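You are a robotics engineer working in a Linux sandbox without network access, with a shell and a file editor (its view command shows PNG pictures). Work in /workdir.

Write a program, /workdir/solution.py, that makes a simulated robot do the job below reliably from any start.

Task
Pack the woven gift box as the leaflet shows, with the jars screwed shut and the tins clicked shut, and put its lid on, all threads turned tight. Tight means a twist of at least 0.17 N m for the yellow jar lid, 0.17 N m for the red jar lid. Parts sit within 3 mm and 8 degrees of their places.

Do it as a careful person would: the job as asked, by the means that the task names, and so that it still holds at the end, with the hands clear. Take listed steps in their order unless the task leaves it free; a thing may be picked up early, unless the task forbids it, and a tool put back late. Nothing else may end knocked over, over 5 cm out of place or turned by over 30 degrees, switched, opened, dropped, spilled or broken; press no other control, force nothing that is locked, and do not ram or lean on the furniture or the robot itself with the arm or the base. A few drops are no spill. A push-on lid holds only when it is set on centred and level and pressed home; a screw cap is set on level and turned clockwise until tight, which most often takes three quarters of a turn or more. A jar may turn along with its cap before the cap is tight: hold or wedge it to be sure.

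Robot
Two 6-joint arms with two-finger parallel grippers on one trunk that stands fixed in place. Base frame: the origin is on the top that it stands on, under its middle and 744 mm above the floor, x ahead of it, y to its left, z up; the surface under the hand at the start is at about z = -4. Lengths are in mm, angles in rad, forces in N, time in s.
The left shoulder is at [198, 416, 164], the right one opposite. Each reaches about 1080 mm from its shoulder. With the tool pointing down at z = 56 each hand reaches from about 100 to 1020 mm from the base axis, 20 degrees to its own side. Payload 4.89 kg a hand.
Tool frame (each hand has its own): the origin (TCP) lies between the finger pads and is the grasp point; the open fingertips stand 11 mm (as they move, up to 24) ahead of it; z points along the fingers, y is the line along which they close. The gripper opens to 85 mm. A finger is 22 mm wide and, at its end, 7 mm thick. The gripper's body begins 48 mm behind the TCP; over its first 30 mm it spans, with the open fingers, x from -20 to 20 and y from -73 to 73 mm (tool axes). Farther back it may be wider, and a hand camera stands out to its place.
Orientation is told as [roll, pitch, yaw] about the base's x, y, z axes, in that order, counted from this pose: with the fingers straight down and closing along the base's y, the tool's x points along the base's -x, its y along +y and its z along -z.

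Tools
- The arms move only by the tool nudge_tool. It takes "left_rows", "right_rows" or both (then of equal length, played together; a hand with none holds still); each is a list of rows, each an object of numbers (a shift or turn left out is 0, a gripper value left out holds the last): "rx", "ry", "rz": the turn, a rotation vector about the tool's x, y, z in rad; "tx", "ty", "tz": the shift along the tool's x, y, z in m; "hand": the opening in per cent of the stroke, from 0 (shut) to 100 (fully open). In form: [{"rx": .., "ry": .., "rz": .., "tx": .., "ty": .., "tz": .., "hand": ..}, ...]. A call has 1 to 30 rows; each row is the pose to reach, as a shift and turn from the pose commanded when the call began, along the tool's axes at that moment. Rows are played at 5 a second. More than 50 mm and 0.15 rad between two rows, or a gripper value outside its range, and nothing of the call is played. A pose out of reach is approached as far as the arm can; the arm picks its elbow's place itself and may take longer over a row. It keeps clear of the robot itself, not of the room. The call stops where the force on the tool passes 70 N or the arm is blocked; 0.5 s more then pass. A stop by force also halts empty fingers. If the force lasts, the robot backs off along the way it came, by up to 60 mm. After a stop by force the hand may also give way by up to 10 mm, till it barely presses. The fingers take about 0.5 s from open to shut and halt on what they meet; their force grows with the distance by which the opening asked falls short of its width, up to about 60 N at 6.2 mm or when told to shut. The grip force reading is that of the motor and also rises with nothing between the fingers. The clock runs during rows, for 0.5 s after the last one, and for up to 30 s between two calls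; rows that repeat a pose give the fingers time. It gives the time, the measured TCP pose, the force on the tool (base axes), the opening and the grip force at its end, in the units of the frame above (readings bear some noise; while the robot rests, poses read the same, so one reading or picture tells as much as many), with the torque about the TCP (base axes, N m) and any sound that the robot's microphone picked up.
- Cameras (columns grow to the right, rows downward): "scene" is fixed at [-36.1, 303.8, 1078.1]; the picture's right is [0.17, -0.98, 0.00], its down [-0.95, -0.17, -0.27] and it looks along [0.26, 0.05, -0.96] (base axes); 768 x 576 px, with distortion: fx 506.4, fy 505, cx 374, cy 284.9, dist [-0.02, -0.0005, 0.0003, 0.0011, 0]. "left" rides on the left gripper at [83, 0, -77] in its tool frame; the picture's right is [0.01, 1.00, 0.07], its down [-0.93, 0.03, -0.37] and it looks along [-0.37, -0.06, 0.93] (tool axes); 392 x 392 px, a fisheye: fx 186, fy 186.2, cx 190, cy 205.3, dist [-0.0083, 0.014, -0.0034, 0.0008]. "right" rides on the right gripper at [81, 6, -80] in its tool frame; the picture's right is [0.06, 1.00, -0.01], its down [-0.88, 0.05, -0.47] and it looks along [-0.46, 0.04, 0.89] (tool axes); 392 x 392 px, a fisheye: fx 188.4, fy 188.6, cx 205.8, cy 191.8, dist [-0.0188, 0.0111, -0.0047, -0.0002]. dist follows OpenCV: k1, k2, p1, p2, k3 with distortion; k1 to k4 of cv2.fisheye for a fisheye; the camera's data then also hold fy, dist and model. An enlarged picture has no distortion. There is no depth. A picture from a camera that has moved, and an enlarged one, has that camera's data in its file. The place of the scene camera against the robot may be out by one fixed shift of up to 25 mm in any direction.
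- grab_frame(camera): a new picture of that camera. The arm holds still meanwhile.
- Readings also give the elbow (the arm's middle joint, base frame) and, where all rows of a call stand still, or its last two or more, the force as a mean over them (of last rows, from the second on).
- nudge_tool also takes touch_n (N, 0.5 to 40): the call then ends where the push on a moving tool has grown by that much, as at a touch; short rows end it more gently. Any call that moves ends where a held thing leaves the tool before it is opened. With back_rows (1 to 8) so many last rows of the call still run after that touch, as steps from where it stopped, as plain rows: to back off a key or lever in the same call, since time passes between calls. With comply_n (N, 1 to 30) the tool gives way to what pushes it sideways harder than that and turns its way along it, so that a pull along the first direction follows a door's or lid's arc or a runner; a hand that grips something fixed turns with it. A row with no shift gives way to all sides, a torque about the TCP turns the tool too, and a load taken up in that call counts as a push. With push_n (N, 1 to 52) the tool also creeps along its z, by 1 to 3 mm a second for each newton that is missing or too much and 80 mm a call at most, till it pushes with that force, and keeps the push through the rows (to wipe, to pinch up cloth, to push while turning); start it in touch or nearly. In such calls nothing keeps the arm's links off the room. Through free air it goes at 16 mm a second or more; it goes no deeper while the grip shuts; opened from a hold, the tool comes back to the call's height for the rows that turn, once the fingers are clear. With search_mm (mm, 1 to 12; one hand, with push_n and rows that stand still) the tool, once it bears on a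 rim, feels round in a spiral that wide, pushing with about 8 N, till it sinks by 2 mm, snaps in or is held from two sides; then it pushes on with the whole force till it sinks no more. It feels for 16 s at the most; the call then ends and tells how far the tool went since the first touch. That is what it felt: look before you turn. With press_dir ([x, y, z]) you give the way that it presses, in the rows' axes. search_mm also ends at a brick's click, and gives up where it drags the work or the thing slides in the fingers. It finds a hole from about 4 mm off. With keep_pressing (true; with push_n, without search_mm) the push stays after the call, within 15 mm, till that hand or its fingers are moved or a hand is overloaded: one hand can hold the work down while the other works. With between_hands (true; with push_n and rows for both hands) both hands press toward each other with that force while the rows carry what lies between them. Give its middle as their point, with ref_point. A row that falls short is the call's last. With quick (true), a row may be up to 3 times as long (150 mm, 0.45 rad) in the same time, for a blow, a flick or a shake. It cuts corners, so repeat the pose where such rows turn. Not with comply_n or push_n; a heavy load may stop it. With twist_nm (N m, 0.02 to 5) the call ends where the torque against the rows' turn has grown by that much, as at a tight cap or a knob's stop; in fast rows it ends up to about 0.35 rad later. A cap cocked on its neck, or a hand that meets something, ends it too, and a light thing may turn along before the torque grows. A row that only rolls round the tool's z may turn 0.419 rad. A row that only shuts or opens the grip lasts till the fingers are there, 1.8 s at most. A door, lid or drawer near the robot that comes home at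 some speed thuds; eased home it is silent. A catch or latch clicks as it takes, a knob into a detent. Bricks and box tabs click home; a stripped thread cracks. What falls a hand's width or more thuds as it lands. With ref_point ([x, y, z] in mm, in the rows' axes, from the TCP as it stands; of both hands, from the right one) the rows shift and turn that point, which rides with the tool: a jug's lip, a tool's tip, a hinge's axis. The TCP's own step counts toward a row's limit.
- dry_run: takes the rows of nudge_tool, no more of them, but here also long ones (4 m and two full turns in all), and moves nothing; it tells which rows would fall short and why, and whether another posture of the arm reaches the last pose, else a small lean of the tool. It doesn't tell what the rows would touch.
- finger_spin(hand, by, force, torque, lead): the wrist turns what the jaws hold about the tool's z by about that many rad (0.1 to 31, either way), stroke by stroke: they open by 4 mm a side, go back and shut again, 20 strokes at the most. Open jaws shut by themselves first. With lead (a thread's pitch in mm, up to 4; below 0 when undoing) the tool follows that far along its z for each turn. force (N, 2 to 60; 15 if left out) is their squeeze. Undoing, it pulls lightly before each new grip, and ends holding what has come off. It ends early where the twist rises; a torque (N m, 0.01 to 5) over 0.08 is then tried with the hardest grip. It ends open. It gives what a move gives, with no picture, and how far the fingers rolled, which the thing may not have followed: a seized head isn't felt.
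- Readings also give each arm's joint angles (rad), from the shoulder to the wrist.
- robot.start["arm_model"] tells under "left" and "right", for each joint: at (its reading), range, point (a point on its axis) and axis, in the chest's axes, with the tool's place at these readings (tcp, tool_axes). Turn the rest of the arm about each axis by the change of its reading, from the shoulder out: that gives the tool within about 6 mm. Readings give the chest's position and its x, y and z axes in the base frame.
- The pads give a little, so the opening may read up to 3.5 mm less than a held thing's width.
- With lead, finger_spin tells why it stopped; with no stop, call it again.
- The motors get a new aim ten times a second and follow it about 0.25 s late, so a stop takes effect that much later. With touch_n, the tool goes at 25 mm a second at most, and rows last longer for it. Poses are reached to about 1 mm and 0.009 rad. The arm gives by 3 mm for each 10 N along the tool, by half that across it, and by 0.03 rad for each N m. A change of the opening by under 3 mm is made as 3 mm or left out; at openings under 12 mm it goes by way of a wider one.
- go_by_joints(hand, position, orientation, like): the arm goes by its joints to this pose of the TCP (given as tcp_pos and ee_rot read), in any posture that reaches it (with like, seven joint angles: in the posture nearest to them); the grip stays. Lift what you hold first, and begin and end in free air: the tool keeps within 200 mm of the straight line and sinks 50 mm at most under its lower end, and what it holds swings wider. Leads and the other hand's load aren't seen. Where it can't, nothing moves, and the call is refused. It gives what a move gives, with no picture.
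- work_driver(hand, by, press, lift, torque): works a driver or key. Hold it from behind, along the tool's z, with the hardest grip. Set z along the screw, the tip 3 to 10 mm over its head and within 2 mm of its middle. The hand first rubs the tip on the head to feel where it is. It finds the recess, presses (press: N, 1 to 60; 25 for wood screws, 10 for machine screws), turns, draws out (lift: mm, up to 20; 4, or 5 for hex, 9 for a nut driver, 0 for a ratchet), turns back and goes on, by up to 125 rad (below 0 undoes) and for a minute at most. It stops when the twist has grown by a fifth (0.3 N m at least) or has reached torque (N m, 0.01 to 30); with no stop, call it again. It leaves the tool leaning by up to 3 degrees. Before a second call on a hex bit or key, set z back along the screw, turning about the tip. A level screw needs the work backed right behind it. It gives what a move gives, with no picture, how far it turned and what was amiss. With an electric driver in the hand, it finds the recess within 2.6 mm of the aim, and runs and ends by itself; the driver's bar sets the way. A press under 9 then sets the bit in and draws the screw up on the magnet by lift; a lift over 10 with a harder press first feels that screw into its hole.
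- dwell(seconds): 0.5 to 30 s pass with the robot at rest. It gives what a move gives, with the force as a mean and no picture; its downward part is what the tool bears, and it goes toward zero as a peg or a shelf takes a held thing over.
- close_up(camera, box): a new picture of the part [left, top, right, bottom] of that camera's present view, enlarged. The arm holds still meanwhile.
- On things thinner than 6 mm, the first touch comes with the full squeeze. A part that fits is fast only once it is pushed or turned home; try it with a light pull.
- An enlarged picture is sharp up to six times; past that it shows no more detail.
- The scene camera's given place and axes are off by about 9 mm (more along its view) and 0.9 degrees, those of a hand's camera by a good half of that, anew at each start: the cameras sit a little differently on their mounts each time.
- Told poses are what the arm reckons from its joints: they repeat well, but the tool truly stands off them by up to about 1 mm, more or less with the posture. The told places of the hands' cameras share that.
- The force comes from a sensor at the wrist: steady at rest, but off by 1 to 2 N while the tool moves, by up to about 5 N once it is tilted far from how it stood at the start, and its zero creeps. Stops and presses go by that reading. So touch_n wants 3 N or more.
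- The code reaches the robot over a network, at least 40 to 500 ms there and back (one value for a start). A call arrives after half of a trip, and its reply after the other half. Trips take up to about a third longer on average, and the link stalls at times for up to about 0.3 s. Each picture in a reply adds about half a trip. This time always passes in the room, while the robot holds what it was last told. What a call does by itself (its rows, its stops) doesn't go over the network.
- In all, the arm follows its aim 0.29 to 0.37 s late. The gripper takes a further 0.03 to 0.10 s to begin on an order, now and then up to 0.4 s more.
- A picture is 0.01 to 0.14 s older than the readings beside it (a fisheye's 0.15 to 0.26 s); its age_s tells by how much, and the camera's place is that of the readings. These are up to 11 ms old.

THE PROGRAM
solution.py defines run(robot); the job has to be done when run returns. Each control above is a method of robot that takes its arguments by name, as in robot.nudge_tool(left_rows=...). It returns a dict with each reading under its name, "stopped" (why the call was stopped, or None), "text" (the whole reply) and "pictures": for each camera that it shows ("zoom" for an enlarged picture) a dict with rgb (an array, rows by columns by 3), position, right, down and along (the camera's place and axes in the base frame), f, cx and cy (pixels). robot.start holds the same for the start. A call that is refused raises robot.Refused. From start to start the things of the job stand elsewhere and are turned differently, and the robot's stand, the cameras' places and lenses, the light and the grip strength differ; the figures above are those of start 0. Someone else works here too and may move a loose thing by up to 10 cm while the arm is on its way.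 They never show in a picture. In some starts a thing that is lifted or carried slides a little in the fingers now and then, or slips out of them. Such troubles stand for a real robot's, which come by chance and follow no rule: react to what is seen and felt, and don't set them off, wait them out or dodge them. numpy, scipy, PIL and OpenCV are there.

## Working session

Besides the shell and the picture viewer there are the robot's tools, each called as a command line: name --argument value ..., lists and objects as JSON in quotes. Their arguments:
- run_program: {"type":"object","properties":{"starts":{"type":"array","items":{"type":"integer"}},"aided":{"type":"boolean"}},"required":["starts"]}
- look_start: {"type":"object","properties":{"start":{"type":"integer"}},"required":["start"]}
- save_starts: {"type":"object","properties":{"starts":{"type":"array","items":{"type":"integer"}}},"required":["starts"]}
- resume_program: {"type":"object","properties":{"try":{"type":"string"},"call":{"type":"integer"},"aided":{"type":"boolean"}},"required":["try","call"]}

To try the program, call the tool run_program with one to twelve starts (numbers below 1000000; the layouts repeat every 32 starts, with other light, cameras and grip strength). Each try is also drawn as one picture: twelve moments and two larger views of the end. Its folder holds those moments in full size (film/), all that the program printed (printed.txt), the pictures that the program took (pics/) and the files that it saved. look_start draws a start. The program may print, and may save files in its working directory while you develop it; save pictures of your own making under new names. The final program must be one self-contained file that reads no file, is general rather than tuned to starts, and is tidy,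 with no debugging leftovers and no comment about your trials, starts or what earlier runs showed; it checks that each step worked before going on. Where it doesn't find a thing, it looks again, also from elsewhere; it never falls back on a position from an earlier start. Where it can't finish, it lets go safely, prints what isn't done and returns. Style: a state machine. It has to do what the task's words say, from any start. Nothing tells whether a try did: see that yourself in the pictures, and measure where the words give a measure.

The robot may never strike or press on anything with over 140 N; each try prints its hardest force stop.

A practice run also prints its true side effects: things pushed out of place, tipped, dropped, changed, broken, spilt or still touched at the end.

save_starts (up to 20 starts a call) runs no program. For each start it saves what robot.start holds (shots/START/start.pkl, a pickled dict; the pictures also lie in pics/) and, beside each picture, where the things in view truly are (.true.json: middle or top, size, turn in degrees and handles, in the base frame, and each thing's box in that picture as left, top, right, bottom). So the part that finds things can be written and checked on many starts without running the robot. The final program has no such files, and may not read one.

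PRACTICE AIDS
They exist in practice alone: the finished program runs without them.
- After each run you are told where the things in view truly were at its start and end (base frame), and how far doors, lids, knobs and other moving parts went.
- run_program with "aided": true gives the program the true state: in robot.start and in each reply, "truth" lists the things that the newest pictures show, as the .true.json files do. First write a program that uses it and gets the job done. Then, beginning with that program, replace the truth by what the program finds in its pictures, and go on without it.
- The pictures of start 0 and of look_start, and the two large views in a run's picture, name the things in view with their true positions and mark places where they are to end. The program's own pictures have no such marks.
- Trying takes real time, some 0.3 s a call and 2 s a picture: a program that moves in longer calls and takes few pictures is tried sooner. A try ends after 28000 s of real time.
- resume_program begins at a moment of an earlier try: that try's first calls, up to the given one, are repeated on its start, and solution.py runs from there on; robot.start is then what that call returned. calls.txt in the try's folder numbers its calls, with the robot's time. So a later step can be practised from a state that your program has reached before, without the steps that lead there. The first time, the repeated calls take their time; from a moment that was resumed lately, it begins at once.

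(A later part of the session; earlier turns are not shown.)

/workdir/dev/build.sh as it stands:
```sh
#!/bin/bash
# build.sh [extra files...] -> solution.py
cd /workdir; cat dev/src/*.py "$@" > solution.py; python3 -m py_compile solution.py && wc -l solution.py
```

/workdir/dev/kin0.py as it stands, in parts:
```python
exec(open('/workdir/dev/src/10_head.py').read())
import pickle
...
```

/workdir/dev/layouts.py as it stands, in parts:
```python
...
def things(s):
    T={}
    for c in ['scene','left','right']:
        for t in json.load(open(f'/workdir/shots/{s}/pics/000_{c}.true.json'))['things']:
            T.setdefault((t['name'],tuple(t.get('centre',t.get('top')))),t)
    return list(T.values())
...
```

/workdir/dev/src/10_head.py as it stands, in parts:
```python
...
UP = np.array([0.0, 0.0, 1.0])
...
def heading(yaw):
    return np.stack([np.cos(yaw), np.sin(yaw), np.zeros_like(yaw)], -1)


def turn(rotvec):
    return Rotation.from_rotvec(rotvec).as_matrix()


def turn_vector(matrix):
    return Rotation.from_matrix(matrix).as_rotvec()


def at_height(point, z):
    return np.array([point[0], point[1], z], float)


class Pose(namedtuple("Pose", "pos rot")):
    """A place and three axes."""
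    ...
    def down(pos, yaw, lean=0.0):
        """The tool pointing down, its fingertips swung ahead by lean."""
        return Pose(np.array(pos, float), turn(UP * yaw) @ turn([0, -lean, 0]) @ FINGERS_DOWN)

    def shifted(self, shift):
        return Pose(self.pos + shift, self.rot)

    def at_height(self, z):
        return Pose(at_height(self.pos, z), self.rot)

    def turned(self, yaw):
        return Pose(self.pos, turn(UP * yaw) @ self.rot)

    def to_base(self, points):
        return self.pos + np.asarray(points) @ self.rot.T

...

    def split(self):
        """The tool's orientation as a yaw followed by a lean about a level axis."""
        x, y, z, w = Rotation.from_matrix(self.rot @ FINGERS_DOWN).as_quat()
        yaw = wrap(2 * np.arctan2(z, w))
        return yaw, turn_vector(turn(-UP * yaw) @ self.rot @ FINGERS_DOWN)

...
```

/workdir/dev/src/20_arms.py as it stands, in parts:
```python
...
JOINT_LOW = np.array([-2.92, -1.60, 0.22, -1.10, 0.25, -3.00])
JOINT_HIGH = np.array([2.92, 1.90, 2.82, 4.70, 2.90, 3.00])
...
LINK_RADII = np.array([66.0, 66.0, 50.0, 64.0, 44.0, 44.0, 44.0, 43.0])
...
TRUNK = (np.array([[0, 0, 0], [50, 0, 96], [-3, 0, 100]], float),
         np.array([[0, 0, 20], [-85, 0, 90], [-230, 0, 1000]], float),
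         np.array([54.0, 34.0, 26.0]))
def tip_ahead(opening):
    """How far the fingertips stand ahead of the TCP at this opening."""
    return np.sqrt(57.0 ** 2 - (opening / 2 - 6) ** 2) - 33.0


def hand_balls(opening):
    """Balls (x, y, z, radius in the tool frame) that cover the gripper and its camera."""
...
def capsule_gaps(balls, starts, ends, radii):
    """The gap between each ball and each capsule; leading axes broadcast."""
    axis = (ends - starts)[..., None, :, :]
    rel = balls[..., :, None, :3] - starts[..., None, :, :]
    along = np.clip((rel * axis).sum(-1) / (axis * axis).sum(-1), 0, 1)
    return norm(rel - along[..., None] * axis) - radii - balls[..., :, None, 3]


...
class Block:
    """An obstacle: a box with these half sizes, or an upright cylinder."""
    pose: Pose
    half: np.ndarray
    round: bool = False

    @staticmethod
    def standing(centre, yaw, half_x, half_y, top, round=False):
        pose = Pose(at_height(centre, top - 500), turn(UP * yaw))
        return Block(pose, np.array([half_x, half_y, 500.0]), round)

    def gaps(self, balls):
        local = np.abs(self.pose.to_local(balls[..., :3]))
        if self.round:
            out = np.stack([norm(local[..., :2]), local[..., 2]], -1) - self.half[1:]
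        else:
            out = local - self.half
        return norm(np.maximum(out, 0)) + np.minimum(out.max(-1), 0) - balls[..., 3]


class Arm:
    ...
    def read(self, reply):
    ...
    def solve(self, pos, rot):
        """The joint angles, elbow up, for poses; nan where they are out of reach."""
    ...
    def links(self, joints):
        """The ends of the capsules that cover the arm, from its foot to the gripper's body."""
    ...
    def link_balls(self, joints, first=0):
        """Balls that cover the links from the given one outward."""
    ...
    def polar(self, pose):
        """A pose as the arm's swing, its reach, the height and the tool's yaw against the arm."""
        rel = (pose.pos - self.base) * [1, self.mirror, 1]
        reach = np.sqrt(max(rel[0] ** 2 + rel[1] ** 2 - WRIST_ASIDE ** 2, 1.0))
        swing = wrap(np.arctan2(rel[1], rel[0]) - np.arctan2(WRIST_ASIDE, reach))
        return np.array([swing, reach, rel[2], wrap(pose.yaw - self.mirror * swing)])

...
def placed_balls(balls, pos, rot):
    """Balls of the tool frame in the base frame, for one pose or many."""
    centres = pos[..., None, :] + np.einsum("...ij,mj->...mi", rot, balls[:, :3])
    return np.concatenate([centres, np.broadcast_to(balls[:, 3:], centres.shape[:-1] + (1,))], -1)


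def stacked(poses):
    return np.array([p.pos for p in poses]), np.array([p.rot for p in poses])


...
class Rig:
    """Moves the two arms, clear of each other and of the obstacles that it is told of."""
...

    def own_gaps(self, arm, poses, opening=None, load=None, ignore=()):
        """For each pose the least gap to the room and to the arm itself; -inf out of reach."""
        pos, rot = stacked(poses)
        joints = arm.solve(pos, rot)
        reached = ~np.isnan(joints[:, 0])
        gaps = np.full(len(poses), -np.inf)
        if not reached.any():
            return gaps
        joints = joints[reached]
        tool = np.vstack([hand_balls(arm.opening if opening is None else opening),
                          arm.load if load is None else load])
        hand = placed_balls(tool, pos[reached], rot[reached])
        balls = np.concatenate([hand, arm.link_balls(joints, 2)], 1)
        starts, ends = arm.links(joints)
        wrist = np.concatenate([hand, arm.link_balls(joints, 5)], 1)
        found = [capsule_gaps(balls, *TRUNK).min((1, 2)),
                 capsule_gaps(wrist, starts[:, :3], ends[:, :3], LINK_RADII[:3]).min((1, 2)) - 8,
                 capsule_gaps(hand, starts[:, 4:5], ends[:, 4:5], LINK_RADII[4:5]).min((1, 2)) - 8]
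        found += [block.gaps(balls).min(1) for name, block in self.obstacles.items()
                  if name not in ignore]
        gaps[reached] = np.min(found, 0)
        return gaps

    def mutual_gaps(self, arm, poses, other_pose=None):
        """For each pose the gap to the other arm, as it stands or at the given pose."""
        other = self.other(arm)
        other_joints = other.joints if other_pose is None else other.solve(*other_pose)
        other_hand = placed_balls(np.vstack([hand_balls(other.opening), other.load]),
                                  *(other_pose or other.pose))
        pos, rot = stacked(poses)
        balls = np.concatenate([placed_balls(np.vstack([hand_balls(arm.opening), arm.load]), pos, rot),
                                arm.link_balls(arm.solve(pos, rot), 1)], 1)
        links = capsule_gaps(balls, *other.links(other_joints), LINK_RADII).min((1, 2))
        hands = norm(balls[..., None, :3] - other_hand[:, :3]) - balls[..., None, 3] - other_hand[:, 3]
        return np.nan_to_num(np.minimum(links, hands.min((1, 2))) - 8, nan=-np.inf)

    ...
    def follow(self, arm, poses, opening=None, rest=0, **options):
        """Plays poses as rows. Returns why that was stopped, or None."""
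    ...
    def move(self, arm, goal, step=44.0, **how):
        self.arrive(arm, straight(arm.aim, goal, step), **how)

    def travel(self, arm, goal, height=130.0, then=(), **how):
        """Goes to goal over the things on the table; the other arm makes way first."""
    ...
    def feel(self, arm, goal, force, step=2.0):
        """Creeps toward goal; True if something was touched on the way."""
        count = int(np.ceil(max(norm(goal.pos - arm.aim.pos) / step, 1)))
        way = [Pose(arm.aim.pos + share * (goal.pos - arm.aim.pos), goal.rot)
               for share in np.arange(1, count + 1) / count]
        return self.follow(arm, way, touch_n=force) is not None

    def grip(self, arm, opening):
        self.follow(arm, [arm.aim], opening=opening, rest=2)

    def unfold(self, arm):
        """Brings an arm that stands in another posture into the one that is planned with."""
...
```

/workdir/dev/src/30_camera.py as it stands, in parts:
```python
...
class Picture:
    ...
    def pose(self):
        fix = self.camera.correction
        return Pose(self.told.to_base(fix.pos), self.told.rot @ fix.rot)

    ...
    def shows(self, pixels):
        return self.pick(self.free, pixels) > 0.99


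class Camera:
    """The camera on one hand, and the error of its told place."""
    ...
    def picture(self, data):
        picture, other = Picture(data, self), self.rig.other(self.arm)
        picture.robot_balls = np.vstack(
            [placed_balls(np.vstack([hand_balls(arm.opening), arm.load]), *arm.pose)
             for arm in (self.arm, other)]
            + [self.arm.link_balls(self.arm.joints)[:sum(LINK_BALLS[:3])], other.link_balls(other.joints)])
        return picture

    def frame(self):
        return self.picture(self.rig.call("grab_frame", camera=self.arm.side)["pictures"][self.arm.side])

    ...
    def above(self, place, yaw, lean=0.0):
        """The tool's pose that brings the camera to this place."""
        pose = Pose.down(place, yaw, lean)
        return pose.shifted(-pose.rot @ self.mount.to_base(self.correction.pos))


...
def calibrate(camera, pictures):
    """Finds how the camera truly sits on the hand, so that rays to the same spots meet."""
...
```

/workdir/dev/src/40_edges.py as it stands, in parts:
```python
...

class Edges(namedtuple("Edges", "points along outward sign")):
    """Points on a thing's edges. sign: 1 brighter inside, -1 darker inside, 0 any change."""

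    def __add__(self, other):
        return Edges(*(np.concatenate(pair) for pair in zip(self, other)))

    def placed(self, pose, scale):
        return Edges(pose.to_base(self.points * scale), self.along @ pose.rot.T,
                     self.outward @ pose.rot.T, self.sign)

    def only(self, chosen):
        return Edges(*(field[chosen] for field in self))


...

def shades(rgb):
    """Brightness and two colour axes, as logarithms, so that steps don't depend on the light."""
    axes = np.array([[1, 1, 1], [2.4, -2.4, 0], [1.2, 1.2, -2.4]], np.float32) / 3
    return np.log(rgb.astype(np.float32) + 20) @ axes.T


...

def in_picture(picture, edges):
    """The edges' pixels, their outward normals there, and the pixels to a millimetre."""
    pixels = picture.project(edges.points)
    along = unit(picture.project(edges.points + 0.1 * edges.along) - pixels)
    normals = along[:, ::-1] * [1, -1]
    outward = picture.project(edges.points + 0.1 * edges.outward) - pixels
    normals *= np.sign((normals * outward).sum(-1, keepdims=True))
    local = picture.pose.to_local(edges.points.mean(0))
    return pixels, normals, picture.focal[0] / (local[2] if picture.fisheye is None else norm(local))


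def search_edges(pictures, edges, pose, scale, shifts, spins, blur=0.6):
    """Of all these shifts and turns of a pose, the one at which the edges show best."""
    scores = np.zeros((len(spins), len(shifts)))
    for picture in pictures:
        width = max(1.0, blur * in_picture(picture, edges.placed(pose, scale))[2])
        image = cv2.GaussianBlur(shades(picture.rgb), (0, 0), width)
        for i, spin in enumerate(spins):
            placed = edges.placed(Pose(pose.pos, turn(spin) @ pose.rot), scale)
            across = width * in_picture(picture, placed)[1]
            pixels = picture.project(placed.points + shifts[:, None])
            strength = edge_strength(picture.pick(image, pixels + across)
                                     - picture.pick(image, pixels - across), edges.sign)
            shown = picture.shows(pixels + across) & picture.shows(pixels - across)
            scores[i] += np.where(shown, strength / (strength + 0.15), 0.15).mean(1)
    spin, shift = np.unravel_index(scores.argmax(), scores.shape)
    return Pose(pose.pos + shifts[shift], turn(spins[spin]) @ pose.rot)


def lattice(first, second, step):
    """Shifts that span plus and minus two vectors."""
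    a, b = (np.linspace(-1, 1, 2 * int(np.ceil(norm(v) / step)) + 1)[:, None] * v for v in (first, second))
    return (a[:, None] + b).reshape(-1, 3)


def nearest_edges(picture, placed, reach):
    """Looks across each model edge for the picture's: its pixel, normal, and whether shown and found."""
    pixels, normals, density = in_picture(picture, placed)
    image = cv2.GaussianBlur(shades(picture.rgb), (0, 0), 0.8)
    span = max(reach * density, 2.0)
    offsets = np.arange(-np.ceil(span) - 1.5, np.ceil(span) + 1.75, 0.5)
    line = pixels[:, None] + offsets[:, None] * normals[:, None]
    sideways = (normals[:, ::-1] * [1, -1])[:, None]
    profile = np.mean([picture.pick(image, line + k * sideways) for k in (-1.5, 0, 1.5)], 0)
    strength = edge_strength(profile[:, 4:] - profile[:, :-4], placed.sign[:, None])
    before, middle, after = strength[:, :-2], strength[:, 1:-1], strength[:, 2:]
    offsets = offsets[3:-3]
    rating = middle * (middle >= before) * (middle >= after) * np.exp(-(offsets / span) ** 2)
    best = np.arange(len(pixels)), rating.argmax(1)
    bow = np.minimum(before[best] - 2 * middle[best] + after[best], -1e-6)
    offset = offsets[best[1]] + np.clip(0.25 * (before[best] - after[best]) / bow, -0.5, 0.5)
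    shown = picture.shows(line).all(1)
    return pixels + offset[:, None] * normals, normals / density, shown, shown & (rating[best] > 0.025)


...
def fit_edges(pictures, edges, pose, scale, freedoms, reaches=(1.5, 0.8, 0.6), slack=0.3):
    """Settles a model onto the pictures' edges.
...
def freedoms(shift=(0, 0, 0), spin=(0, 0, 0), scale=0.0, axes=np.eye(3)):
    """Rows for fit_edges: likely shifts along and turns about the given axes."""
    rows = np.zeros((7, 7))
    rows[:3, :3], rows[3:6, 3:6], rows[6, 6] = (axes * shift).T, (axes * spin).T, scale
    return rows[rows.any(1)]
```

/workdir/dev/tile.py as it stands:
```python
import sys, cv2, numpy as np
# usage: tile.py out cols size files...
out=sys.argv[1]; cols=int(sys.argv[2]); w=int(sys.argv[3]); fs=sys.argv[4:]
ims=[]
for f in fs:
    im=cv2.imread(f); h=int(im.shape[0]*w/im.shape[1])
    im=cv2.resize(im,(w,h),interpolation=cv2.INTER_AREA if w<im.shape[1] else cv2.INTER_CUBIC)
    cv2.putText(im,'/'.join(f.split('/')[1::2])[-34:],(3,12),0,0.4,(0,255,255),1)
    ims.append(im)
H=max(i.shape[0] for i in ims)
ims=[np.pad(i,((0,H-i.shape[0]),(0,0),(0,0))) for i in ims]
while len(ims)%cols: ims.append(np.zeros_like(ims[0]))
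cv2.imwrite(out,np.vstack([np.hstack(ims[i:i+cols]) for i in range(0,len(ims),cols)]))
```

View /workdir/v/a.png

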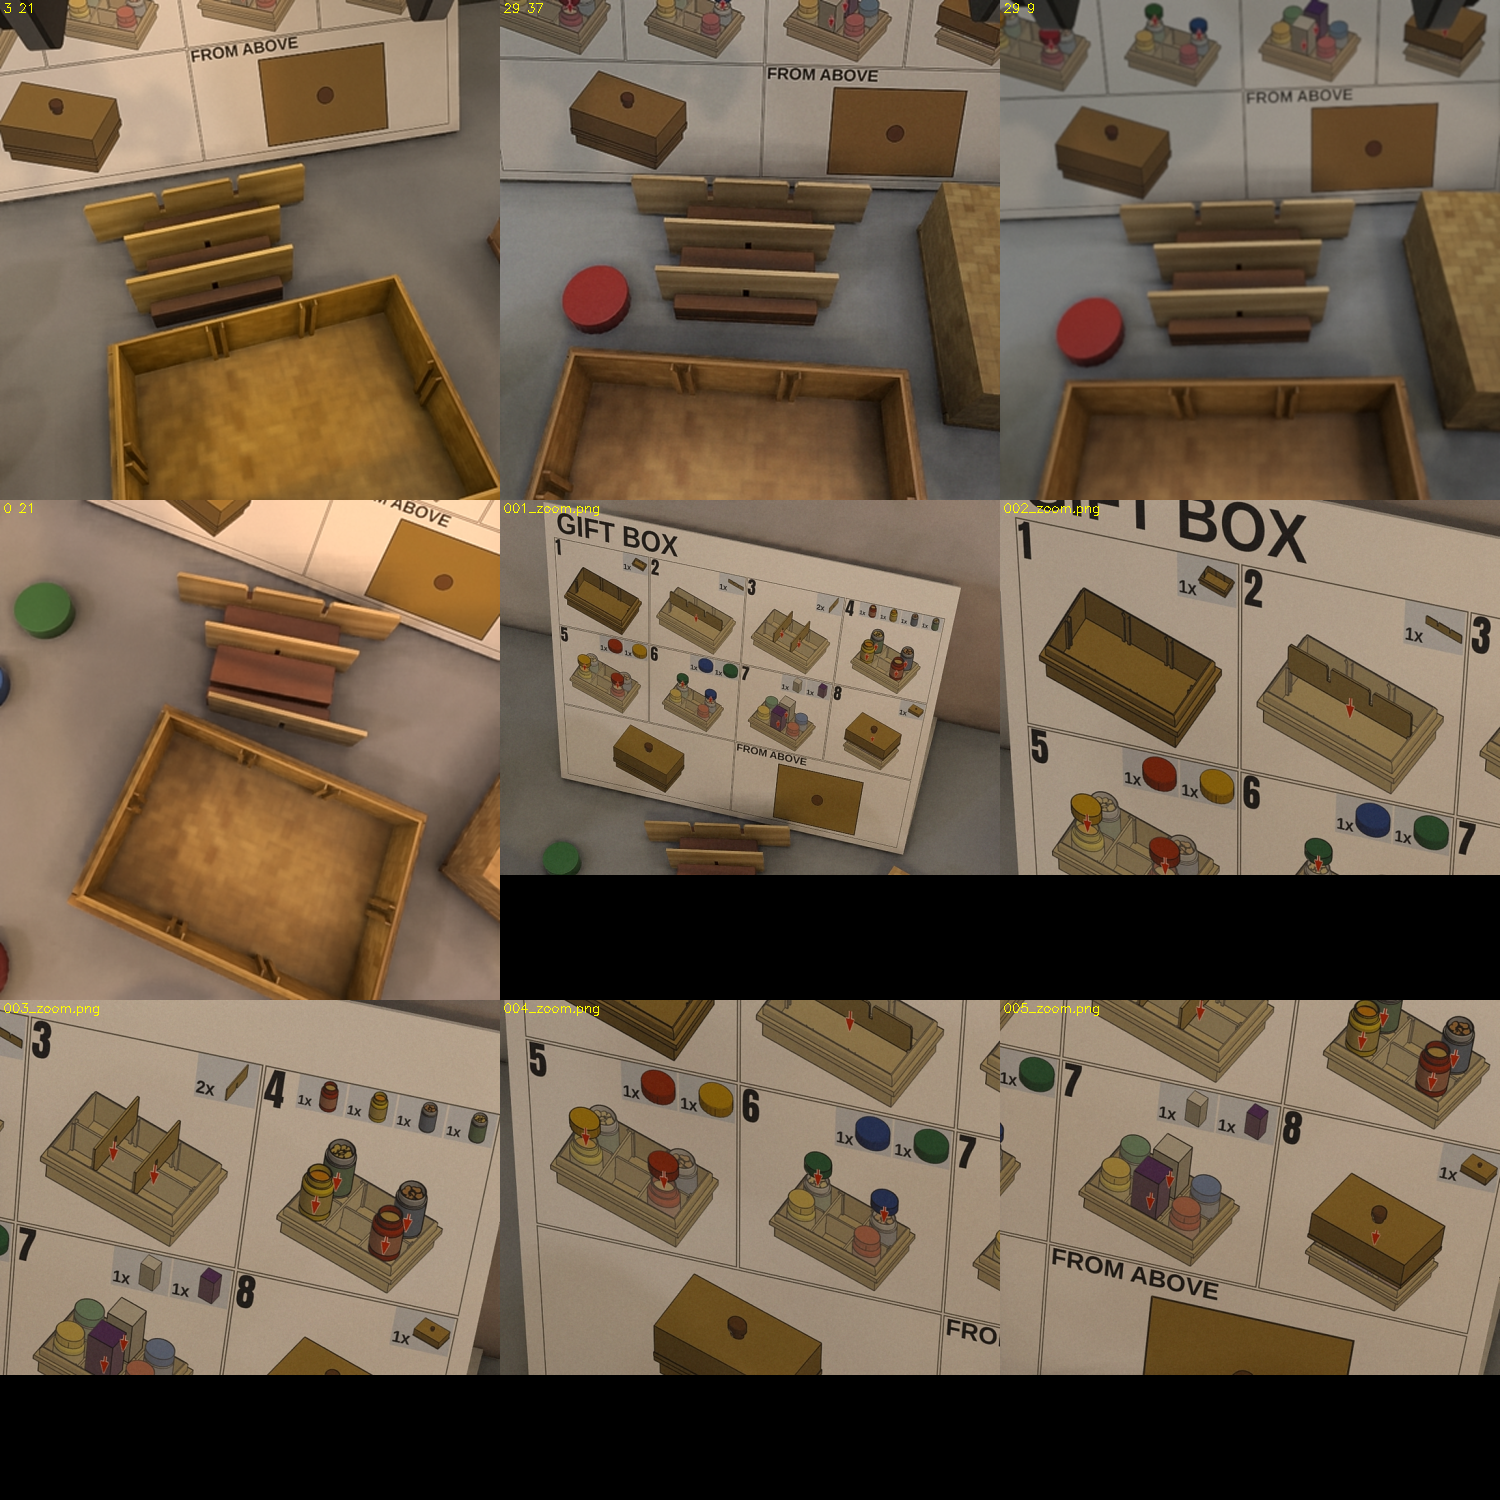

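```bash
cd /workdir
python3 - <<'E'
import re
p='dev/src/10_head.py'; s=open(p).read()
s=s.replace('''    def shifted(self, shift):''','''    @staticmethod
    def upright(pos, yaw=0.0):
        return Pose(np.array(pos, float), turn(UP * yaw))

    def __matmul__(self, inner):
        return Pose(self.to_base(inner.pos), self.rot @ inner.rot)

    def inverse(self):
        return Pose(-self.pos @ self.rot, self.rot.T)

    def shifted(self, shift):''')
s=s.replace('''    def split(self):''','''    def ahead(self, distance):
        return self.shifted(distance * self.rot[:, 2])

    @property
    def bearing(self):
        """Where the x axis points, seen from above."""
        return np.arctan2(self.rot[1, 0], self.rot[0, 0])

    def split(self):''')
open(p,'w').write(s)

p='dev/src/20_arms.py'; s=open(p).read()
old=s[s.index('    def own_gaps('):s.index('    def mutual_gaps(')]
new='''    def each_gap(self, arm, poses, opening=None, load=None, ignore=()):
        """For each pose the gaps to the arm itself and to each obstacle; -inf out of reach."""
        pos, rot = stacked(poses)
        joints = arm.solve(pos, rot)
        reached = ~np.isnan(joints[:, 0])
        blocks = [block for name, parts in self.obstacles.items() if name not in ignore
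                  for block in parts]
        gaps = np.full((len(poses), 3 + len(blocks)), -np.inf)
        if not reached.any():
            return gaps
        joints = joints[reached]
        tool = np.vstack([hand_balls(arm.opening if opening is None else opening),
                          arm.load if load is None else load])
        hand = placed_balls(tool, pos[reached], rot[reached])
        balls = np.concatenate([hand, arm.link_balls(joints, 2)], 1)
        starts, ends = arm.links(joints)
        wrist = np.concatenate([hand, arm.link_balls(joints, 5)], 1)
        found = [capsule_gaps(balls, *TRUNK).min((1, 2)),
                 capsule_gaps(wrist, starts[:, :3], ends[:, :3], LINK_RADII[:3]).min((1, 2)) - 8,
                 capsule_gaps(hand, starts[:, 4:5], ends[:, 4:5], LINK_RADII[4:5]).min((1, 2)) - 8]
        gaps[reached] = np.stack(found + [block.gaps(balls).min(1) for block in blocks], 1)
        return gaps

    def own_gaps(self, arm, poses, **how):
        return self.each_gap(arm, poses, **how).min(1)

    def strain(self, arm, poses, least=0.0, **how):
        """How cramped each pose is: near 0 with room all round, inf where it cannot be taken."""
        gaps = self.each_gap(arm, poses, **how)
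        gaps[:, :3] = (gaps[:, :3] - 6) / 2
        joints = arm.solve(*stacked(poses))
        spare = np.nan_to_num(np.minimum(joints - JOINT_LOW, JOINT_HIGH - joints))
        strain = np.exp(-np.maximum(gaps, least) / 6).sum(1) + np.exp(-spare / 0.1).sum(1)
        return np.where(gaps.min(1) > least, strain, np.inf)

'''
s=s.replace(old,new)
open(p,'w').write(s)

p='dev/src/40_edges.py'; s=open(p).read()
old=s[s.index('class Edges('):s.index('def shades(')]
new='''class Edges(namedtuple("Edges", "points along outward facing sign")):
    """Points on a thing's edges, each seen only from the side that it faces.

    sign: 1 brighter inside, -1 darker inside, 0 any change.
    """

    def __add__(self, other):
        return Edges(*(np.concatenate(pair) for pair in zip(self, other)))

    def placed(self, pose, scale):
        return Edges(pose.to_base(self.points * scale), self.along @ pose.rot.T,
                     self.outward @ pose.rot.T, self.facing @ pose.rot.T, self.sign)

    def only(self, chosen):
        return Edges(*(field[chosen] for field in self))


def level_edges(points, outward, sign, slope):
    """Level edges that face up, or outward by slope."""
    return Edges(points, np.cross(UP, outward), outward,
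                 np.cos(slope) * UP + np.sin(slope) * outward, np.full(len(points), sign))


def ring(radius, z, sign=0, slope=0.0, count=48):
    outward = heading(np.arange(count) * 2 * np.pi / count)
    return level_edges(radius * outward + z * UP, outward, sign, slope)


def sides(axis, offset, span, z, sign=0, slope=0.0, count=14):
    """Two facing straight edges at plus and minus offset on a level axis."""
    outward = np.repeat([np.eye(3)[axis], -np.eye(3)[axis]], count, axis=0)
    spread = np.tile(np.linspace(-span, span, count), 2)[:, None]
    return level_edges(offset * outward + spread * np.cross(UP, outward) + z * UP, outward, sign, slope)


def rectangle(half_x, half_y, z, sign=0, slope=0.0, count=14):
    return (sides(0, half_x, 0.88 * half_y, z, sign, slope, count)
            + sides(1, half_y, 0.88 * half_x, z, sign, slope, round(count * half_x / half_y)))


'''
s=s.replace(old,new)
s=s.replace('''            shown = picture.shows(pixels + across) & picture.shows(pixels - across)
''','''            shown = (picture.shows(pixels + across) & picture.shows(pixels - across)
                     & faces(picture, placed))
''')
s=s.replace('''    shown = picture.shows(line).all(1)
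''','''    shown = picture.shows(line).all(1) & faces(picture, placed)
''')
s=s.replace('''def in_picture(''','''def faces(picture, edges):
    return ((picture.pose.pos - edges.points) * edges.facing).sum(-1) > 0


def in_picture(''')
open(p,'w').write(s)
E
cat > dev/exp/e5.py <<'E'
import sys,pickle,time,os
np.set_printoptions(linewidth=200,suppress=True,precision=2)
P=[]
def rec(p,tag,arm,**k):
    P.append(dict(rgb=p.rgb,f=p.focal[0],fy=p.focal[1],cx=p.centre[0]+.4,cy=p.centre[1]+.4,model='fisheye' if p.fisheye is not None else None,dist=p.fisheye,position=p.told.pos,right=p.told.rot[:,0],down=p.told.rot[:,1],along=p.told.rot[:,2],balls=p.robot_balls,tag=tag,hand=arm.side,tcp=tuple(arm.pose),q=arm.joints,opening=arm.opening,truth=LAST.get('truth'),**k)); return p
LAST={}
_call=Rig.call
NC=[0]
def call(self,control,**a):
    r=_call(self,control,**a); NC[0]+=1
    if 'truth' in r: LAST['truth']=r['truth']
    LAST['r']=r
    if r.get('stopped') or any(k in a for k in('push_n','twist_nm')) or any('sound' in k for k in r):
        print('  #',NC[0],control,{k:v for k,v in a.items() if 'rows' not in k},'|',r.get('stopped'),{k:v for k,v in r.items() if not k.startswith(('left_','right_','chest')) and k not in('text','pictures','truth','stopped')})
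    return r
Rig.call=call
sq=np.array([[-1,-1,0],[-1,1,0],[1,-1,0],[1,1,0]])
def divider(h): return sides(1,1.5,h-4,42,1,count=24)+sides(0,h,1,41,0,count=5)
SH={'box':((94,65.5),50,rectangle(83.7,55.2,50,-1),0,0,0),
 'woven lid':((94.6,66),84,rectangle(92.4,64.2,62)+ring(12.5,82),25,15,25),
 'long':((83,1.5),42,divider(83),3,16,3),'short':((54.5,1.5),42,divider(54.5),3,16,3),
 'jar lid':((20.5,20.5),15,ring(20.5,14),41,9,8),'tin lid':((21,21),15,ring(21,14),42,9,8),
 'jar':((22,22),72,ring(21.6,52),34.6,12,4),'tin':((21,21),72,ring(17.9,72,1)+ring(21,58),38,12,4),
 'carton':((20,20),75,rectangle(20,20,75),40,12,1.2)}
def shape(t):
    for k in ('box','woven lid','long','short','jar lid','tin lid','jar','tin','carton'):
        if k in t['name']: return SH[k]
class X:
    def __init__(s,robot,side='left'):
        s.rig=Rig(robot); s.arm=s.rig.arms[side=='right']; s.cam=Camera(s.rig,s.arm)
    def st(s,tag=''):
        a=s.arm; print(tag,'#',NC[0],'pos',a.pose.pos,'yaw %.3f'%a.pose.yaw,'lean',a.pose.split()[1][:2]*1000,'F',a.force,'T',np.round(a.torque,3),'open',a.opening,a.squeeze)
    def tr(s,name):
        for t in LAST['truth']:
            if name in t['name'] and 'centre' in t: print('    truth',t['name'],t['centre'],t.get('yaw'),t.get('tilt'),t.get('foot_top_z'),{k:v for k,v in t.items() if k not in('name','centre','yaw','tilt','foot_top_z','size','box')})
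    def zoom(s,t,pose,tag,m=10):
        h,H=shape(t)[:2]; c=sq*[h[0]*s.s+m,h[1]*s.s+m,0]
        return rec(s.cam.zoom(pose.to_base(np.vstack([c,c+UP*H*s.s]))),tag,s.arm,name=t['name'],guess=tuple(pose))
    def look(s,t,yaw,tag='above',z=None):
        h,H,E=shape(t)[:3]
        s.rig.travel(s.arm,s.cam.above(at_height(t['pose'].pos,z or (250 if h[0]>50 else 215)),yaw),130,rest=3)
        p=s.zoom(t,t['pose'],tag)
        g=search_edges([p],E,t['pose'],s.s,lattice(np.array([3,0,0]),np.array([0,3,0]),.5),[UP*a for a in ((-.02,-.01,0,.01,.02) if h[0]>50 else (0,))])
        f=fit_edges([p],E,g,s.s,freedoms((2,2,0),(0,0,.02*('jar' not in t['name'] and 'tin' not in t['name']))))
        print('look',t['name'],f.pose.pos,'d',f.pose.pos-t['pose'].pos,'yaw %.2f'%np.degrees(f.pose.bearing),'sup %.2f %.2f'%(f.support,f.shown)); t['pose']=f.pose
    def pick(s,t,yaw,off=0):
        h,H,E,w,d,sqz=shape(t); w*=s.s; rel=None
        if 'jar' not in t['name'] and 'tin' not in t['name']:
            per=np.pi/2 if 'carton' in t['name'] or 'woven' in t['name'] else np.pi
            rel=np.round((yaw-t['pose'].bearing)/per)*per; yaw=t['pose'].bearing+rel
        s.look(t,yaw)
        if rel is not None: yaw=t['pose'].bearing+rel
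        g=Pose.down(t['pose'].pos+UP*(H*s.s-d+tip_ahead(w))+off*heading(np.array(yaw)),yaw)
        s.rig.move(s.arm,g.at_height(s.arm.aim.pos[2]),opening=w+18)
        s.rig.move(s.arm,g.ahead(-d-25),rest=3); s.zoom(t,t['pose'],'pre')
        print('touched',s.rig.feel(s.arm,g,8,5)); s.st('at grasp')
        s.rig.grip(s.arm,max(w-sqz,0)); s.st('gripped (w %.1f)'%w)
        s.grip=s.arm.pose.inverse()@t['pose']; print('grip',s.grip.pos); s.grip=Pose(s.grip.pos*[1,0,1],g.rot.T@t['pose'].rot)
        s.zoom(t,s.arm.pose@s.grip,'grip')
        s.rig.move(s.arm,g.at_height(125+s.grip.pos[2]),rest=3); s.st('lifted'); s.zoom(t,s.arm.pose@s.grip,'lifted')
    def over(s,t,target,yaw,per,hover):
        g=target@s.grip.inverse(); dy=yaw-g.yaw
        if per: dy=np.round(dy/per)*per
        g=target.turned(dy)@s.grip.inverse()
        s.rig.travel(s.arm,g.at_height(s.arm.aim.pos[2]),s.arm.aim.pos[2])
        s.rig.move(s.arm,g.ahead(-hover),rest=3); s.zoom(t,s.arm.pose@s.grip,'hover',25); s.st('hover, goal %s'%g.pos)
        return g
    def leave(s,t,target,more=8):
        s.rig.grip(s.arm,shape(t)[3]*s.s+more); s.rig.move(s.arm,s.arm.aim.ahead(-45),15,rest=3); s.zoom(t,target,'after',25); s.tr(t['name']); s.tr('box'); t['pose']=target; print('    want',target.pos)
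    def cell(s,i,j,z=4,yaw=0): return s.box['pose']@Pose.upright(np.array([57*i,28.4*j,z])*s.s,yaw)
    def save(s):
        pickle.dump((tuple(s.cam.correction),s.s,[dict(t,pose=tuple(t['pose'])) for t in s.T]),open('state_%d.pkl'%NC[0],'wb')); print('STATE',NC[0],LAST['r'].get('clock'))
    def get(s,n): return [t for t in s.T if t['name'].startswith(n)]
def run(robot):
    sys.stdout=open('log.txt','w',buffering=1); t0=time.time()
    print(os.getcwd(),os.path.exists('/workdir/runs'))
    try: main(robot)
    finally: pickle.dump((P,robot.start['truth']),open('pics.pkl','wb')); print(time.time()-t0)
def main(robot):
    x=X(robot); rig,arm,cam=x.rig,x.arm,x.cam
    x.T=T=[t for t in robot.start['truth'] if 'size' in t and shape(t)]
    for t in T: t['pose']=Pose.upright(at_height(t['centre'],t['foot_top_z'][0]),np.radians(t['yaw']))
    x.box=box=x.get('woven gift')[0]; x.s=box['size'][0]/188.2
    for a in rig.arms: rig.unfold(a)
    spot=at_height(box['pose'].pos,150); y0=arm.mirror*arm.polar(Pose.down(spot,0))[0]; pics=[]
    for dy,lean,dz in ((-2.5,0,0),(-1.9,.3,20),(-1.25,0,40),(-.6,-.3,30),(0,0,0),(.6,.3,0),(1.25,0,40),(1.9,-.3,30),(2.5,0,0)):
        g=Pose.down(spot+UP*dz,y0+dy,lean)
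        if rig.own_gaps(arm,[g])[0]<15: continue
        rig.travel(arm,g,150,rest=3)
        pics+=[rec(cam.frame(),'sweep',arm),x.zoom(box,box['pose'],'sweepz',25)]
    print('cal',calibrate(cam,pics),cam.correction.pos,turn_vector(cam.correction.rot)*1000)
    f=fit_edges(pics[1::2],SH['box'][2],box['pose'],x.s,freedoms((2,2,2),(0,0,.02),.01),reaches=(2.5,1.5,.8,.6))
    print('box',f.pose.pos,box['pose'].pos,f.scale,x.s,f.support); dz=f.pose.pos[2]-box['pose'].pos[2]
    for t in T: t['pose']=t['pose'].shifted(UP*dz)
    box['pose']=f.pose; x.s=f.scale; x.save()
    by=box['pose'].bearing
    # long divider
    t=x.get('long')[0]; x.pick(t,-1.5); x.look(box,by,'target',280)
    tg=x.cell(0,0); g=x.over(t,tg,by,np.pi,62)
    def tilted(along,up,a):
        return Pose(tg.pos+along*g.rot[:,0]+UP*(up+46*x.s),turn(-a*g.rot[:,1])@(g@x.grip).rot)@x.grip.inverse()
    rig.move(arm,tilted(-2,10,.05)); print(rig.feel(arm,tilted(-2,0,.05),4)); x.st('low corner in'); x.zoom(t,arm.pose@x.grip,'tilt')
    rig.follow(arm,[tilted(-.5,0,.05),tilted(1.2,0,.05)]); x.st('pushed'); x.zoom(t,arm.pose@x.grip,'tilt')
    print(rig.follow(arm,[tilted(1.2-.8*k,-6*k,.05*(1-k)) for k in np.linspace(.2,1,5)],touch_n=4)); x.st('level'); x.zoom(t,arm.pose@x.grip,'tilt')
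    print(rig.feel(arm,tilted(.4,-46*x.s-3,0),6,3)); x.st('down')
    x.leave(t,tg,12); x.save()
    for t,i in zip(x.get('short'),(-.5,.5)):
        x.pick(t,-1.5,18); x.look(box,by+np.pi/2,'target',280)
        tg=x.cell(i,0,4,np.pi/2); g=x.over(t,tg,by+np.pi/2,np.pi,58)
        print(rig.feel(arm,g.ahead(3),6,3)); x.st('down'); x.leave(t,tg,12); x.save()
    for n,i,j in (('yellow turm',-1,-1),('red gin',1,-1),('green fing',-1,1),('blue gal',1,1)):
        t=x.get(n)[0]
        C=[Pose.down(t['pose'].pos+UP*90,y) for y in np.arange(-3,3.2,.2)]
        y=C[(rig.strain(arm,C)+rig.strain(arm,[cam.above(at_height(c.pos,215),c.yaw) for c in C])).argmin()].yaw
        x.pick(t,y); x.look(box,by,'target',300)
        tg=x.cell(i,j); g=x.over(t,tg,by,0,58)
        print(rig.feel(arm,g.ahead(3),5,3)); x.st('down'); x.leave(t,tg); x.save()
E
dev/build.sh dev/exp/e5.py; python3 -c "
import sys; sys.path.insert(0,'dev')
from layouts import things
for t in things(7): print(t['name'],t['centre'],t['size'],t['yaw'])
"
```

```text
967 solution.py
woven gift box [286.0, 31.0, 16.0] [177.0, 123.0, 47.0] -93.0
woven lid [291.0, -288.0, 32.0] [178.0, 124.0, 79.0] 8.0
long divider [449.0, 66.0, 16.0] [156.0, 3.0, 40.0] 95.0
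short divider [385.0, 60.0, 17.0] [103.0, 3.0, 40.0] 95.0
short divider [417.0, 63.0, 17.0] [103.0, 3.0, 40.0] 95.0
yellow turmeric jar [175.0, -48.0, 26.0] [41.0, 41.0, 68.0] 19.0
red ginger jar [331.0, 194.0, 26.0] [41.0, 41.0, 68.0] 98.0
green fingerroot tin [48.0, 111.0, 26.0] [40.0, 40.0, 68.0] -7.0
blue galangal tin [289.0, -107.0, 26.0] [40.0, 40.0, 68.0] -33.0
white tea carton [441.0, -116.0, 27.0] [38.0, 38.0, 71.0] -130.0
purple tea carton [525.0, 288.0, 27.0] [38.0, 38.0, 71.0] 47.0
yellow jar lid [327.0, 389.0, -1.0] [39.0, 39.0, 14.0] 3.0
red jar lid [159.0, 301.0, -1.0] [39.0, 39.0, 14.0] 49.0
green tin lid [355.0, 291.0, -1.0] [40.0, 40.0, 14.0] 29.0
blue tin lid [279.0, 257.0, -1.0] [40.0, 40.0, 14.0] -53.0
leaflet [610.0, 21.0, 120.0] [407.0, 186.0, 257.0] -90.0
```

run_program --starts '[28]' --aided true

```text
start 28: the program crashed; ended at 92 s after 65 calls; force stops 0; side effects: none; picture: runs/010_start28/film.png
truly, at the start (base frame, mm): woven gift box middle [349.0, 32.0, 23.0], turned -98.0 degrees; woven lid middle [338.0, -267.0, 39.0], turned -96.0 degrees; long divider middle [521.0, 38.0, 24.0], turned 80.0 degrees; short divider middle [459.0, 49.0, 24.0], turned 79.0 degrees; short divider middle [490.0, 43.0, 24.0], turned 80.0 degrees; yellow turmeric jar middle [411.0, 357.0, 33.0], turned -169.0 degrees; red ginger jar middle [204.0, 219.0, 33.0], turned -135.0 degrees; green fingerroot tin middle [179.0, -190.0, 33.0], turned -114.0 degrees; blue galangal tin middle [182.0, 112.0, 33.0], turned -152.0 degrees; purple tea carton middle [525.0, 204.0, 35.0], turned -178.0 degrees; white tea carton middle [242.0, -111.0, 35.0], turned -138.0 degrees; yellow jar lid middle [376.0, 236.0, 7.0], turned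 40.0 degrees; red jar lid middle [335.0, 417.0, 7.0], turned 145.0 degrees; green tin lid middle [336.0, 165.0, 7.0], turned -78.0 degrees; blue tin lid middle [265.0, 334.0, 7.0], turned 164.0 degrees; rhizome middle [284.0, 561.0, 8.0], turned -97.0 degrees
truly, at the end (base frame, mm): woven gift box middle [350.0, 33.0, 23.0], turned -98.0 degrees; woven lid middle [338.0, -267.0, 39.0], turned -96.0 degrees; long divider middle [350.0, 33.0, 24.0], turned 82.0 degrees; short divider middle [458.0, 48.0, 24.0], turned 80.0 degrees; short divider middle [490.0, 43.0, 24.0], turned 80.0 degrees; yellow turmeric jar middle [411.0, 357.0, 33.0], turned -169.0 degrees; red ginger jar middle [204.0, 219.0, 33.0], turned -135.0 degrees; green fingerroot tin middle [179.0, -190.0, 33.0], turned -114.0 degrees; blue galangal tin middle [182.0, 112.0, 33.0], turned -152.0 degrees; purple tea carton middle [525.0, 204.0, 35.0], turned -178.0 degrees; white tea carton middle [242.0, -111.0, 35.0], turned -138.0 degrees; yellow jar lid middle [376.0, 236.0, 7.0], turned 40.0 degrees; red jar lid middle [335.0, 417.0, 7.0], turned 145.0 degrees; green tin lid middle [336.0, 165.0, 7.0], turned -78.0 degrees; blue tin lid middle [265.0, 334.0, 7.0], turned 164.0 degrees; slotted holder middle [490.0, 43.0, 9.0], turned -100.0 degrees
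Traceback (most recent call last):
  File "solution.py", line 927, in run
    try: main(robot)
         ~~~~^^^^^^^
  File "solution.py", line 958, in main
    x.pick(t,-1.5,18); x.look(box,by+np.pi/2,'target',280)
    ~~~~~~^^^^^^^^^^^
  File "solution.py", line 910, in pick
    s.rig.move(s.arm,g.at_height(125+s.grip.pos[2]),rest=3); s.st('lifted'); s.zoom(t,s.arm.pose@s.grip,'lifted')
    ~~~~~~~~~~^^^^^^^^^^^^^^^^^^^^^^^^^^^^^^^^^^^^^^^^^^^^^
  File "solution.py", line 494, in move
    self.arrive(arm, straight(arm.aim, goal, step), **how)
    ~~~~~~~~~~~^^^^^^^^^^^^^^^^^^^^^^^^^^^^^^^^^^^^^^^^^^^
  File "solution.py", line 491, in arrive
    raise Setback(f"the {arm.side} arm fell short of {np.round(way[-1].pos)} ({stopped})")
<run_path>.Setback: the left arm fell short of [455.  32. 172.] (stopped in row 5 (left hand): the held thing left the tool; the commanded pose is now the measured one)

During handling of the above exception, another exception occurred:

Traceback (most recent call last):
  File "solution.py", line 928, in run
    finally: pickle.dump((P,robot.start['truth']),open('pics.pkl','wb')); print(time.time()-t0)
             ~~~~~~~~~~~^^^^^^^^^^^^^^^^^^^^^^^^^^^^^^^^^^^^^^^^^^^^^^^^
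_pickle.PicklingError: Can't pickle <class '<run_path>.Pose'>: import of module '<run_path>' failed
```

```bash
cd /workdir && cat runs/010_start28/log.txt | cut -c1-260; ls runs/010_start28/pics | grep png | tail -20 | tr '\n' ' '; python3 dev/tile.py v/a.png 5 300 $(ls runs/010_start28/pics/*zoom.png | tail -14)
```

```text
/workdir/runs/010_start28 True
cal 1051 [-2.05  2.42 -3.54] [ 7.1  -5.46  5.41]
box [349.11  32.13   1.26] [349.  32.   0.] 0.9267779405171626 0.9298618490967057 0.9142857142857143
STATE 29 None
look long divider [521.33  37.57   5.26] d [ 0.33 -0.43  0.  ] yaw 79.80 sup 0.98 1.00
touched False
at grasp # 36 pos [521.   37.7  52.4] yaw -1.745 lean [-2.  3.] F [0.7 0.3 0.5] T [-0.09  0.11 -0.01] open 20.4 0.1
gripped (w 2.8) # 37 pos [521.1  37.7  52.4] yaw -1.745 lean [-2.  3.] F [0.38 0.21 0.78] T [-0.1   0.02 -0.04] open 2.8 66.3
grip [-0.23  0.34 47.14]
lifted # 39 pos [521.2  38.  172.5] yaw -1.745 lean [-2.  3.] F [-0.05  0.03  0.07] T [ 0.    0.02 -0.03] open 2.8 66.0
look woven gift box [349.47  32.41   1.26] d [0.35 0.29 0.  ] yaw -97.69 sup 0.89 1.00
hover, goal [349.5   32.64  52.11] # 45 pos [349.3  32.4 114.2] yaw -1.707 lean [2. 2.] F [0.4  0.04 0.16] T [-0.09  0.04  0.  ] open 2.8 65.6
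False
low corner in # 47 pos [349.9  33.1  94.5] yaw -1.707 lean [  0. -51.] F [ 0.5 -0.2  0. ] T [ 0.01  0.07 -0.01] open 2.8 66.2
pushed # 49 pos [350.1  35.8  95.2] yaw -1.707 lean [  2. -51.] F [ 0.1 -0.3 -0.2] T [ 0.01  0.   -0.01] open 2.8 66.2
None
level # 51 pos [350.   33.1  89. ] yaw -1.705 lean [2. 0.] F [ 0.1 -0.2 -0.6] T [0.   0.02 0.01] open 2.8 66.4
  # 53 nudge_tool {'touch_n': 6} | stopped in row 14 (left hand): the force on the tool changed by as much as was asked; the commanded pose now lies on the row's line, as far along as the tool got {'clock': 74.7, "left joints allow a turn about the tool's z of
True
down # 53 pos [350.   32.6  54.8] yaw -1.707 lean [ 2. -4.] F [0.2 0.3 1.4] T [-0.14  0.03  0.  ] open 2.8 65.8
    truth long divider [350.0, 33.0, 24.0] 82.0 0 [4.0, 44.0] {}
    truth woven gift box [350.0, 33.0, 23.0] -98.0 0 [0.0, 46.0] {}
    want [349.47  32.41   4.97]
STATE 56 None
look short divider [458.75  49.51   5.26] d [-0.25  0.51  0.  ] yaw 79.21 sup 0.91 1.00
touched False
at grasp # 62 pos [455.9  32.1  51.9] yaw -1.759 lean [-2.  0.] F [-0.4  0.4  0.2] T [-0.09 -0.07  0.01] open 20.8 0.0
gripped (w 2.8) # 63 pos [455.   31.8  51.9] yaw -1.759 lean [-2.  0.] F [ 0.34  0.49 -0.03] T [-0.17  0.02  0.01] open 2.8 65.8
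grip [18.1   0.46 46.64]
  # 65 nudge_tool {} | stopped in row 5 (left hand): the held thing left the tool; the commanded pose is now the measured one {'clock': 92.0, "left joints allow a turn about the tool's z of": [1.745, -4.189], 'stopped in row 5 (left hand)': 'the held thing lef
023_zoom.png 026_left.png 027_zoom.png 029_left.png 030_zoom.png 033_left.png 034_zoom.png 038_zoom.png 042_zoom.png 045_zoom.png 048_zoom.png 050_zoom.png 054_zoom.png 057_zoom.png 059_zoom.png 062_zoom.png 067_zoom.png 070_zoom.png 073_zoom.png 077_zoom.png 
```

View /workdir/v/a.png

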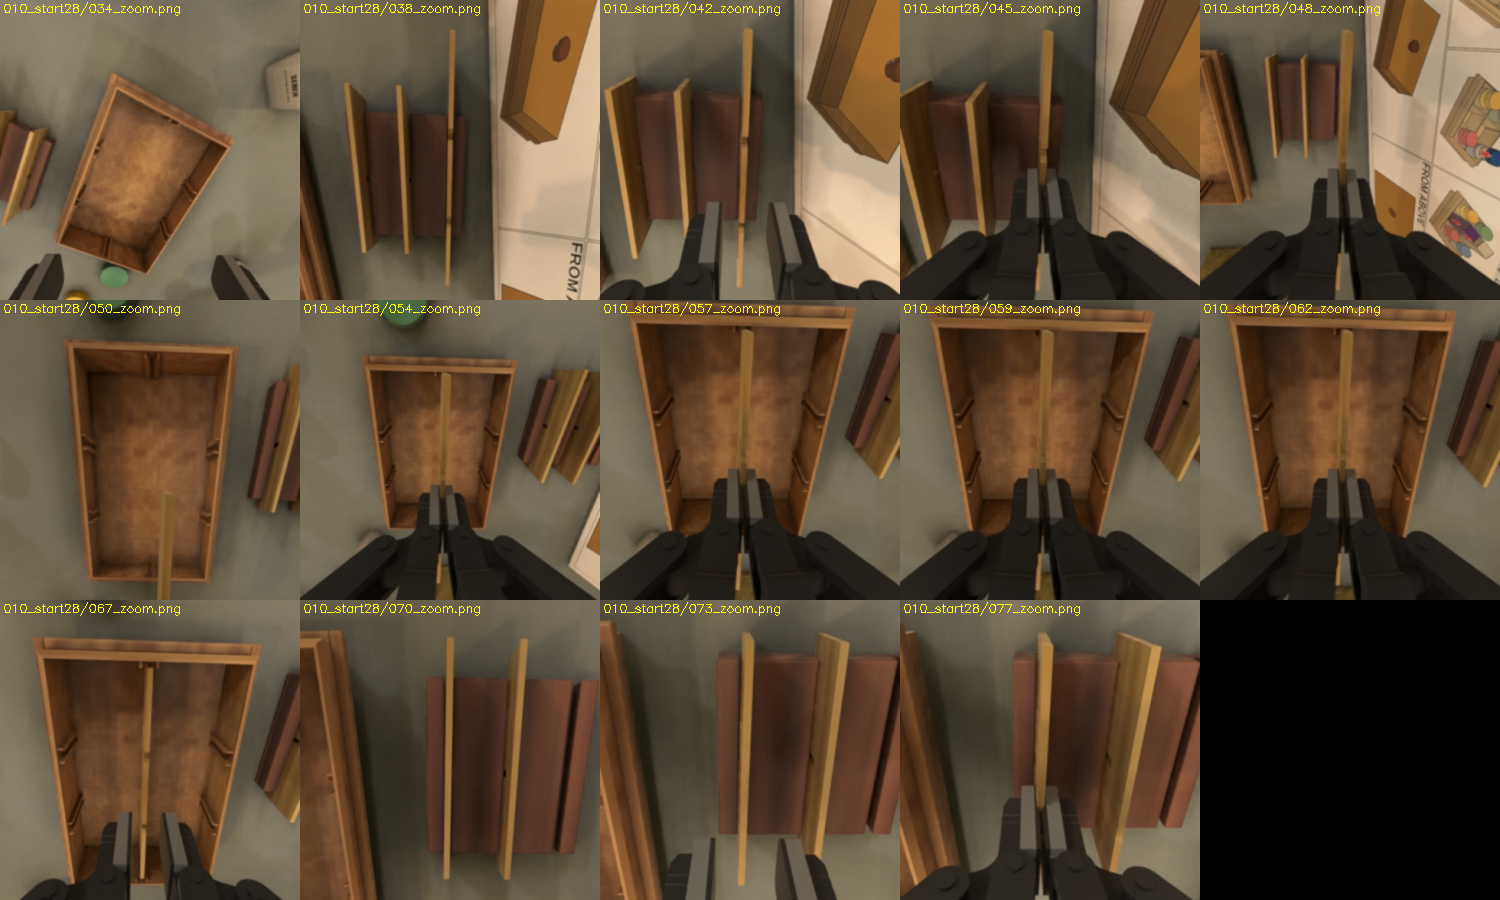

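```bash
cd /workdir && tail -5 runs/010_start28/calls.txt | cut -c1-600; tail -2 runs/010_start28/log.txt; ls runs/010_start28/film
```

```text
61 86.0 s close_up
62 88.7 s nudge_tool
63 90.2 s nudge_tool
64 90.4 s close_up
65 92.0 s nudge_tool
grip [18.1   0.46 46.64]
  # 65 nudge_tool {} | stopped in row 5 (left hand): the held thing left the tool; the commanded pose is now the measured one {'clock': 92.0, "left joints allow a turn about the tool's z of": [1.745, -4.189], 'stopped in row 5 (left hand)': 'the held thing left the tool; the commanded pose is now the measured one'}
00_0s.png
01_10s.png
02_24s.png
03_30s.png
04_37s.png
05_45s.png
06_57s.png
07_64s.png
08_71s.png
09_76s.png
10_89s.png
11_92s.png
```

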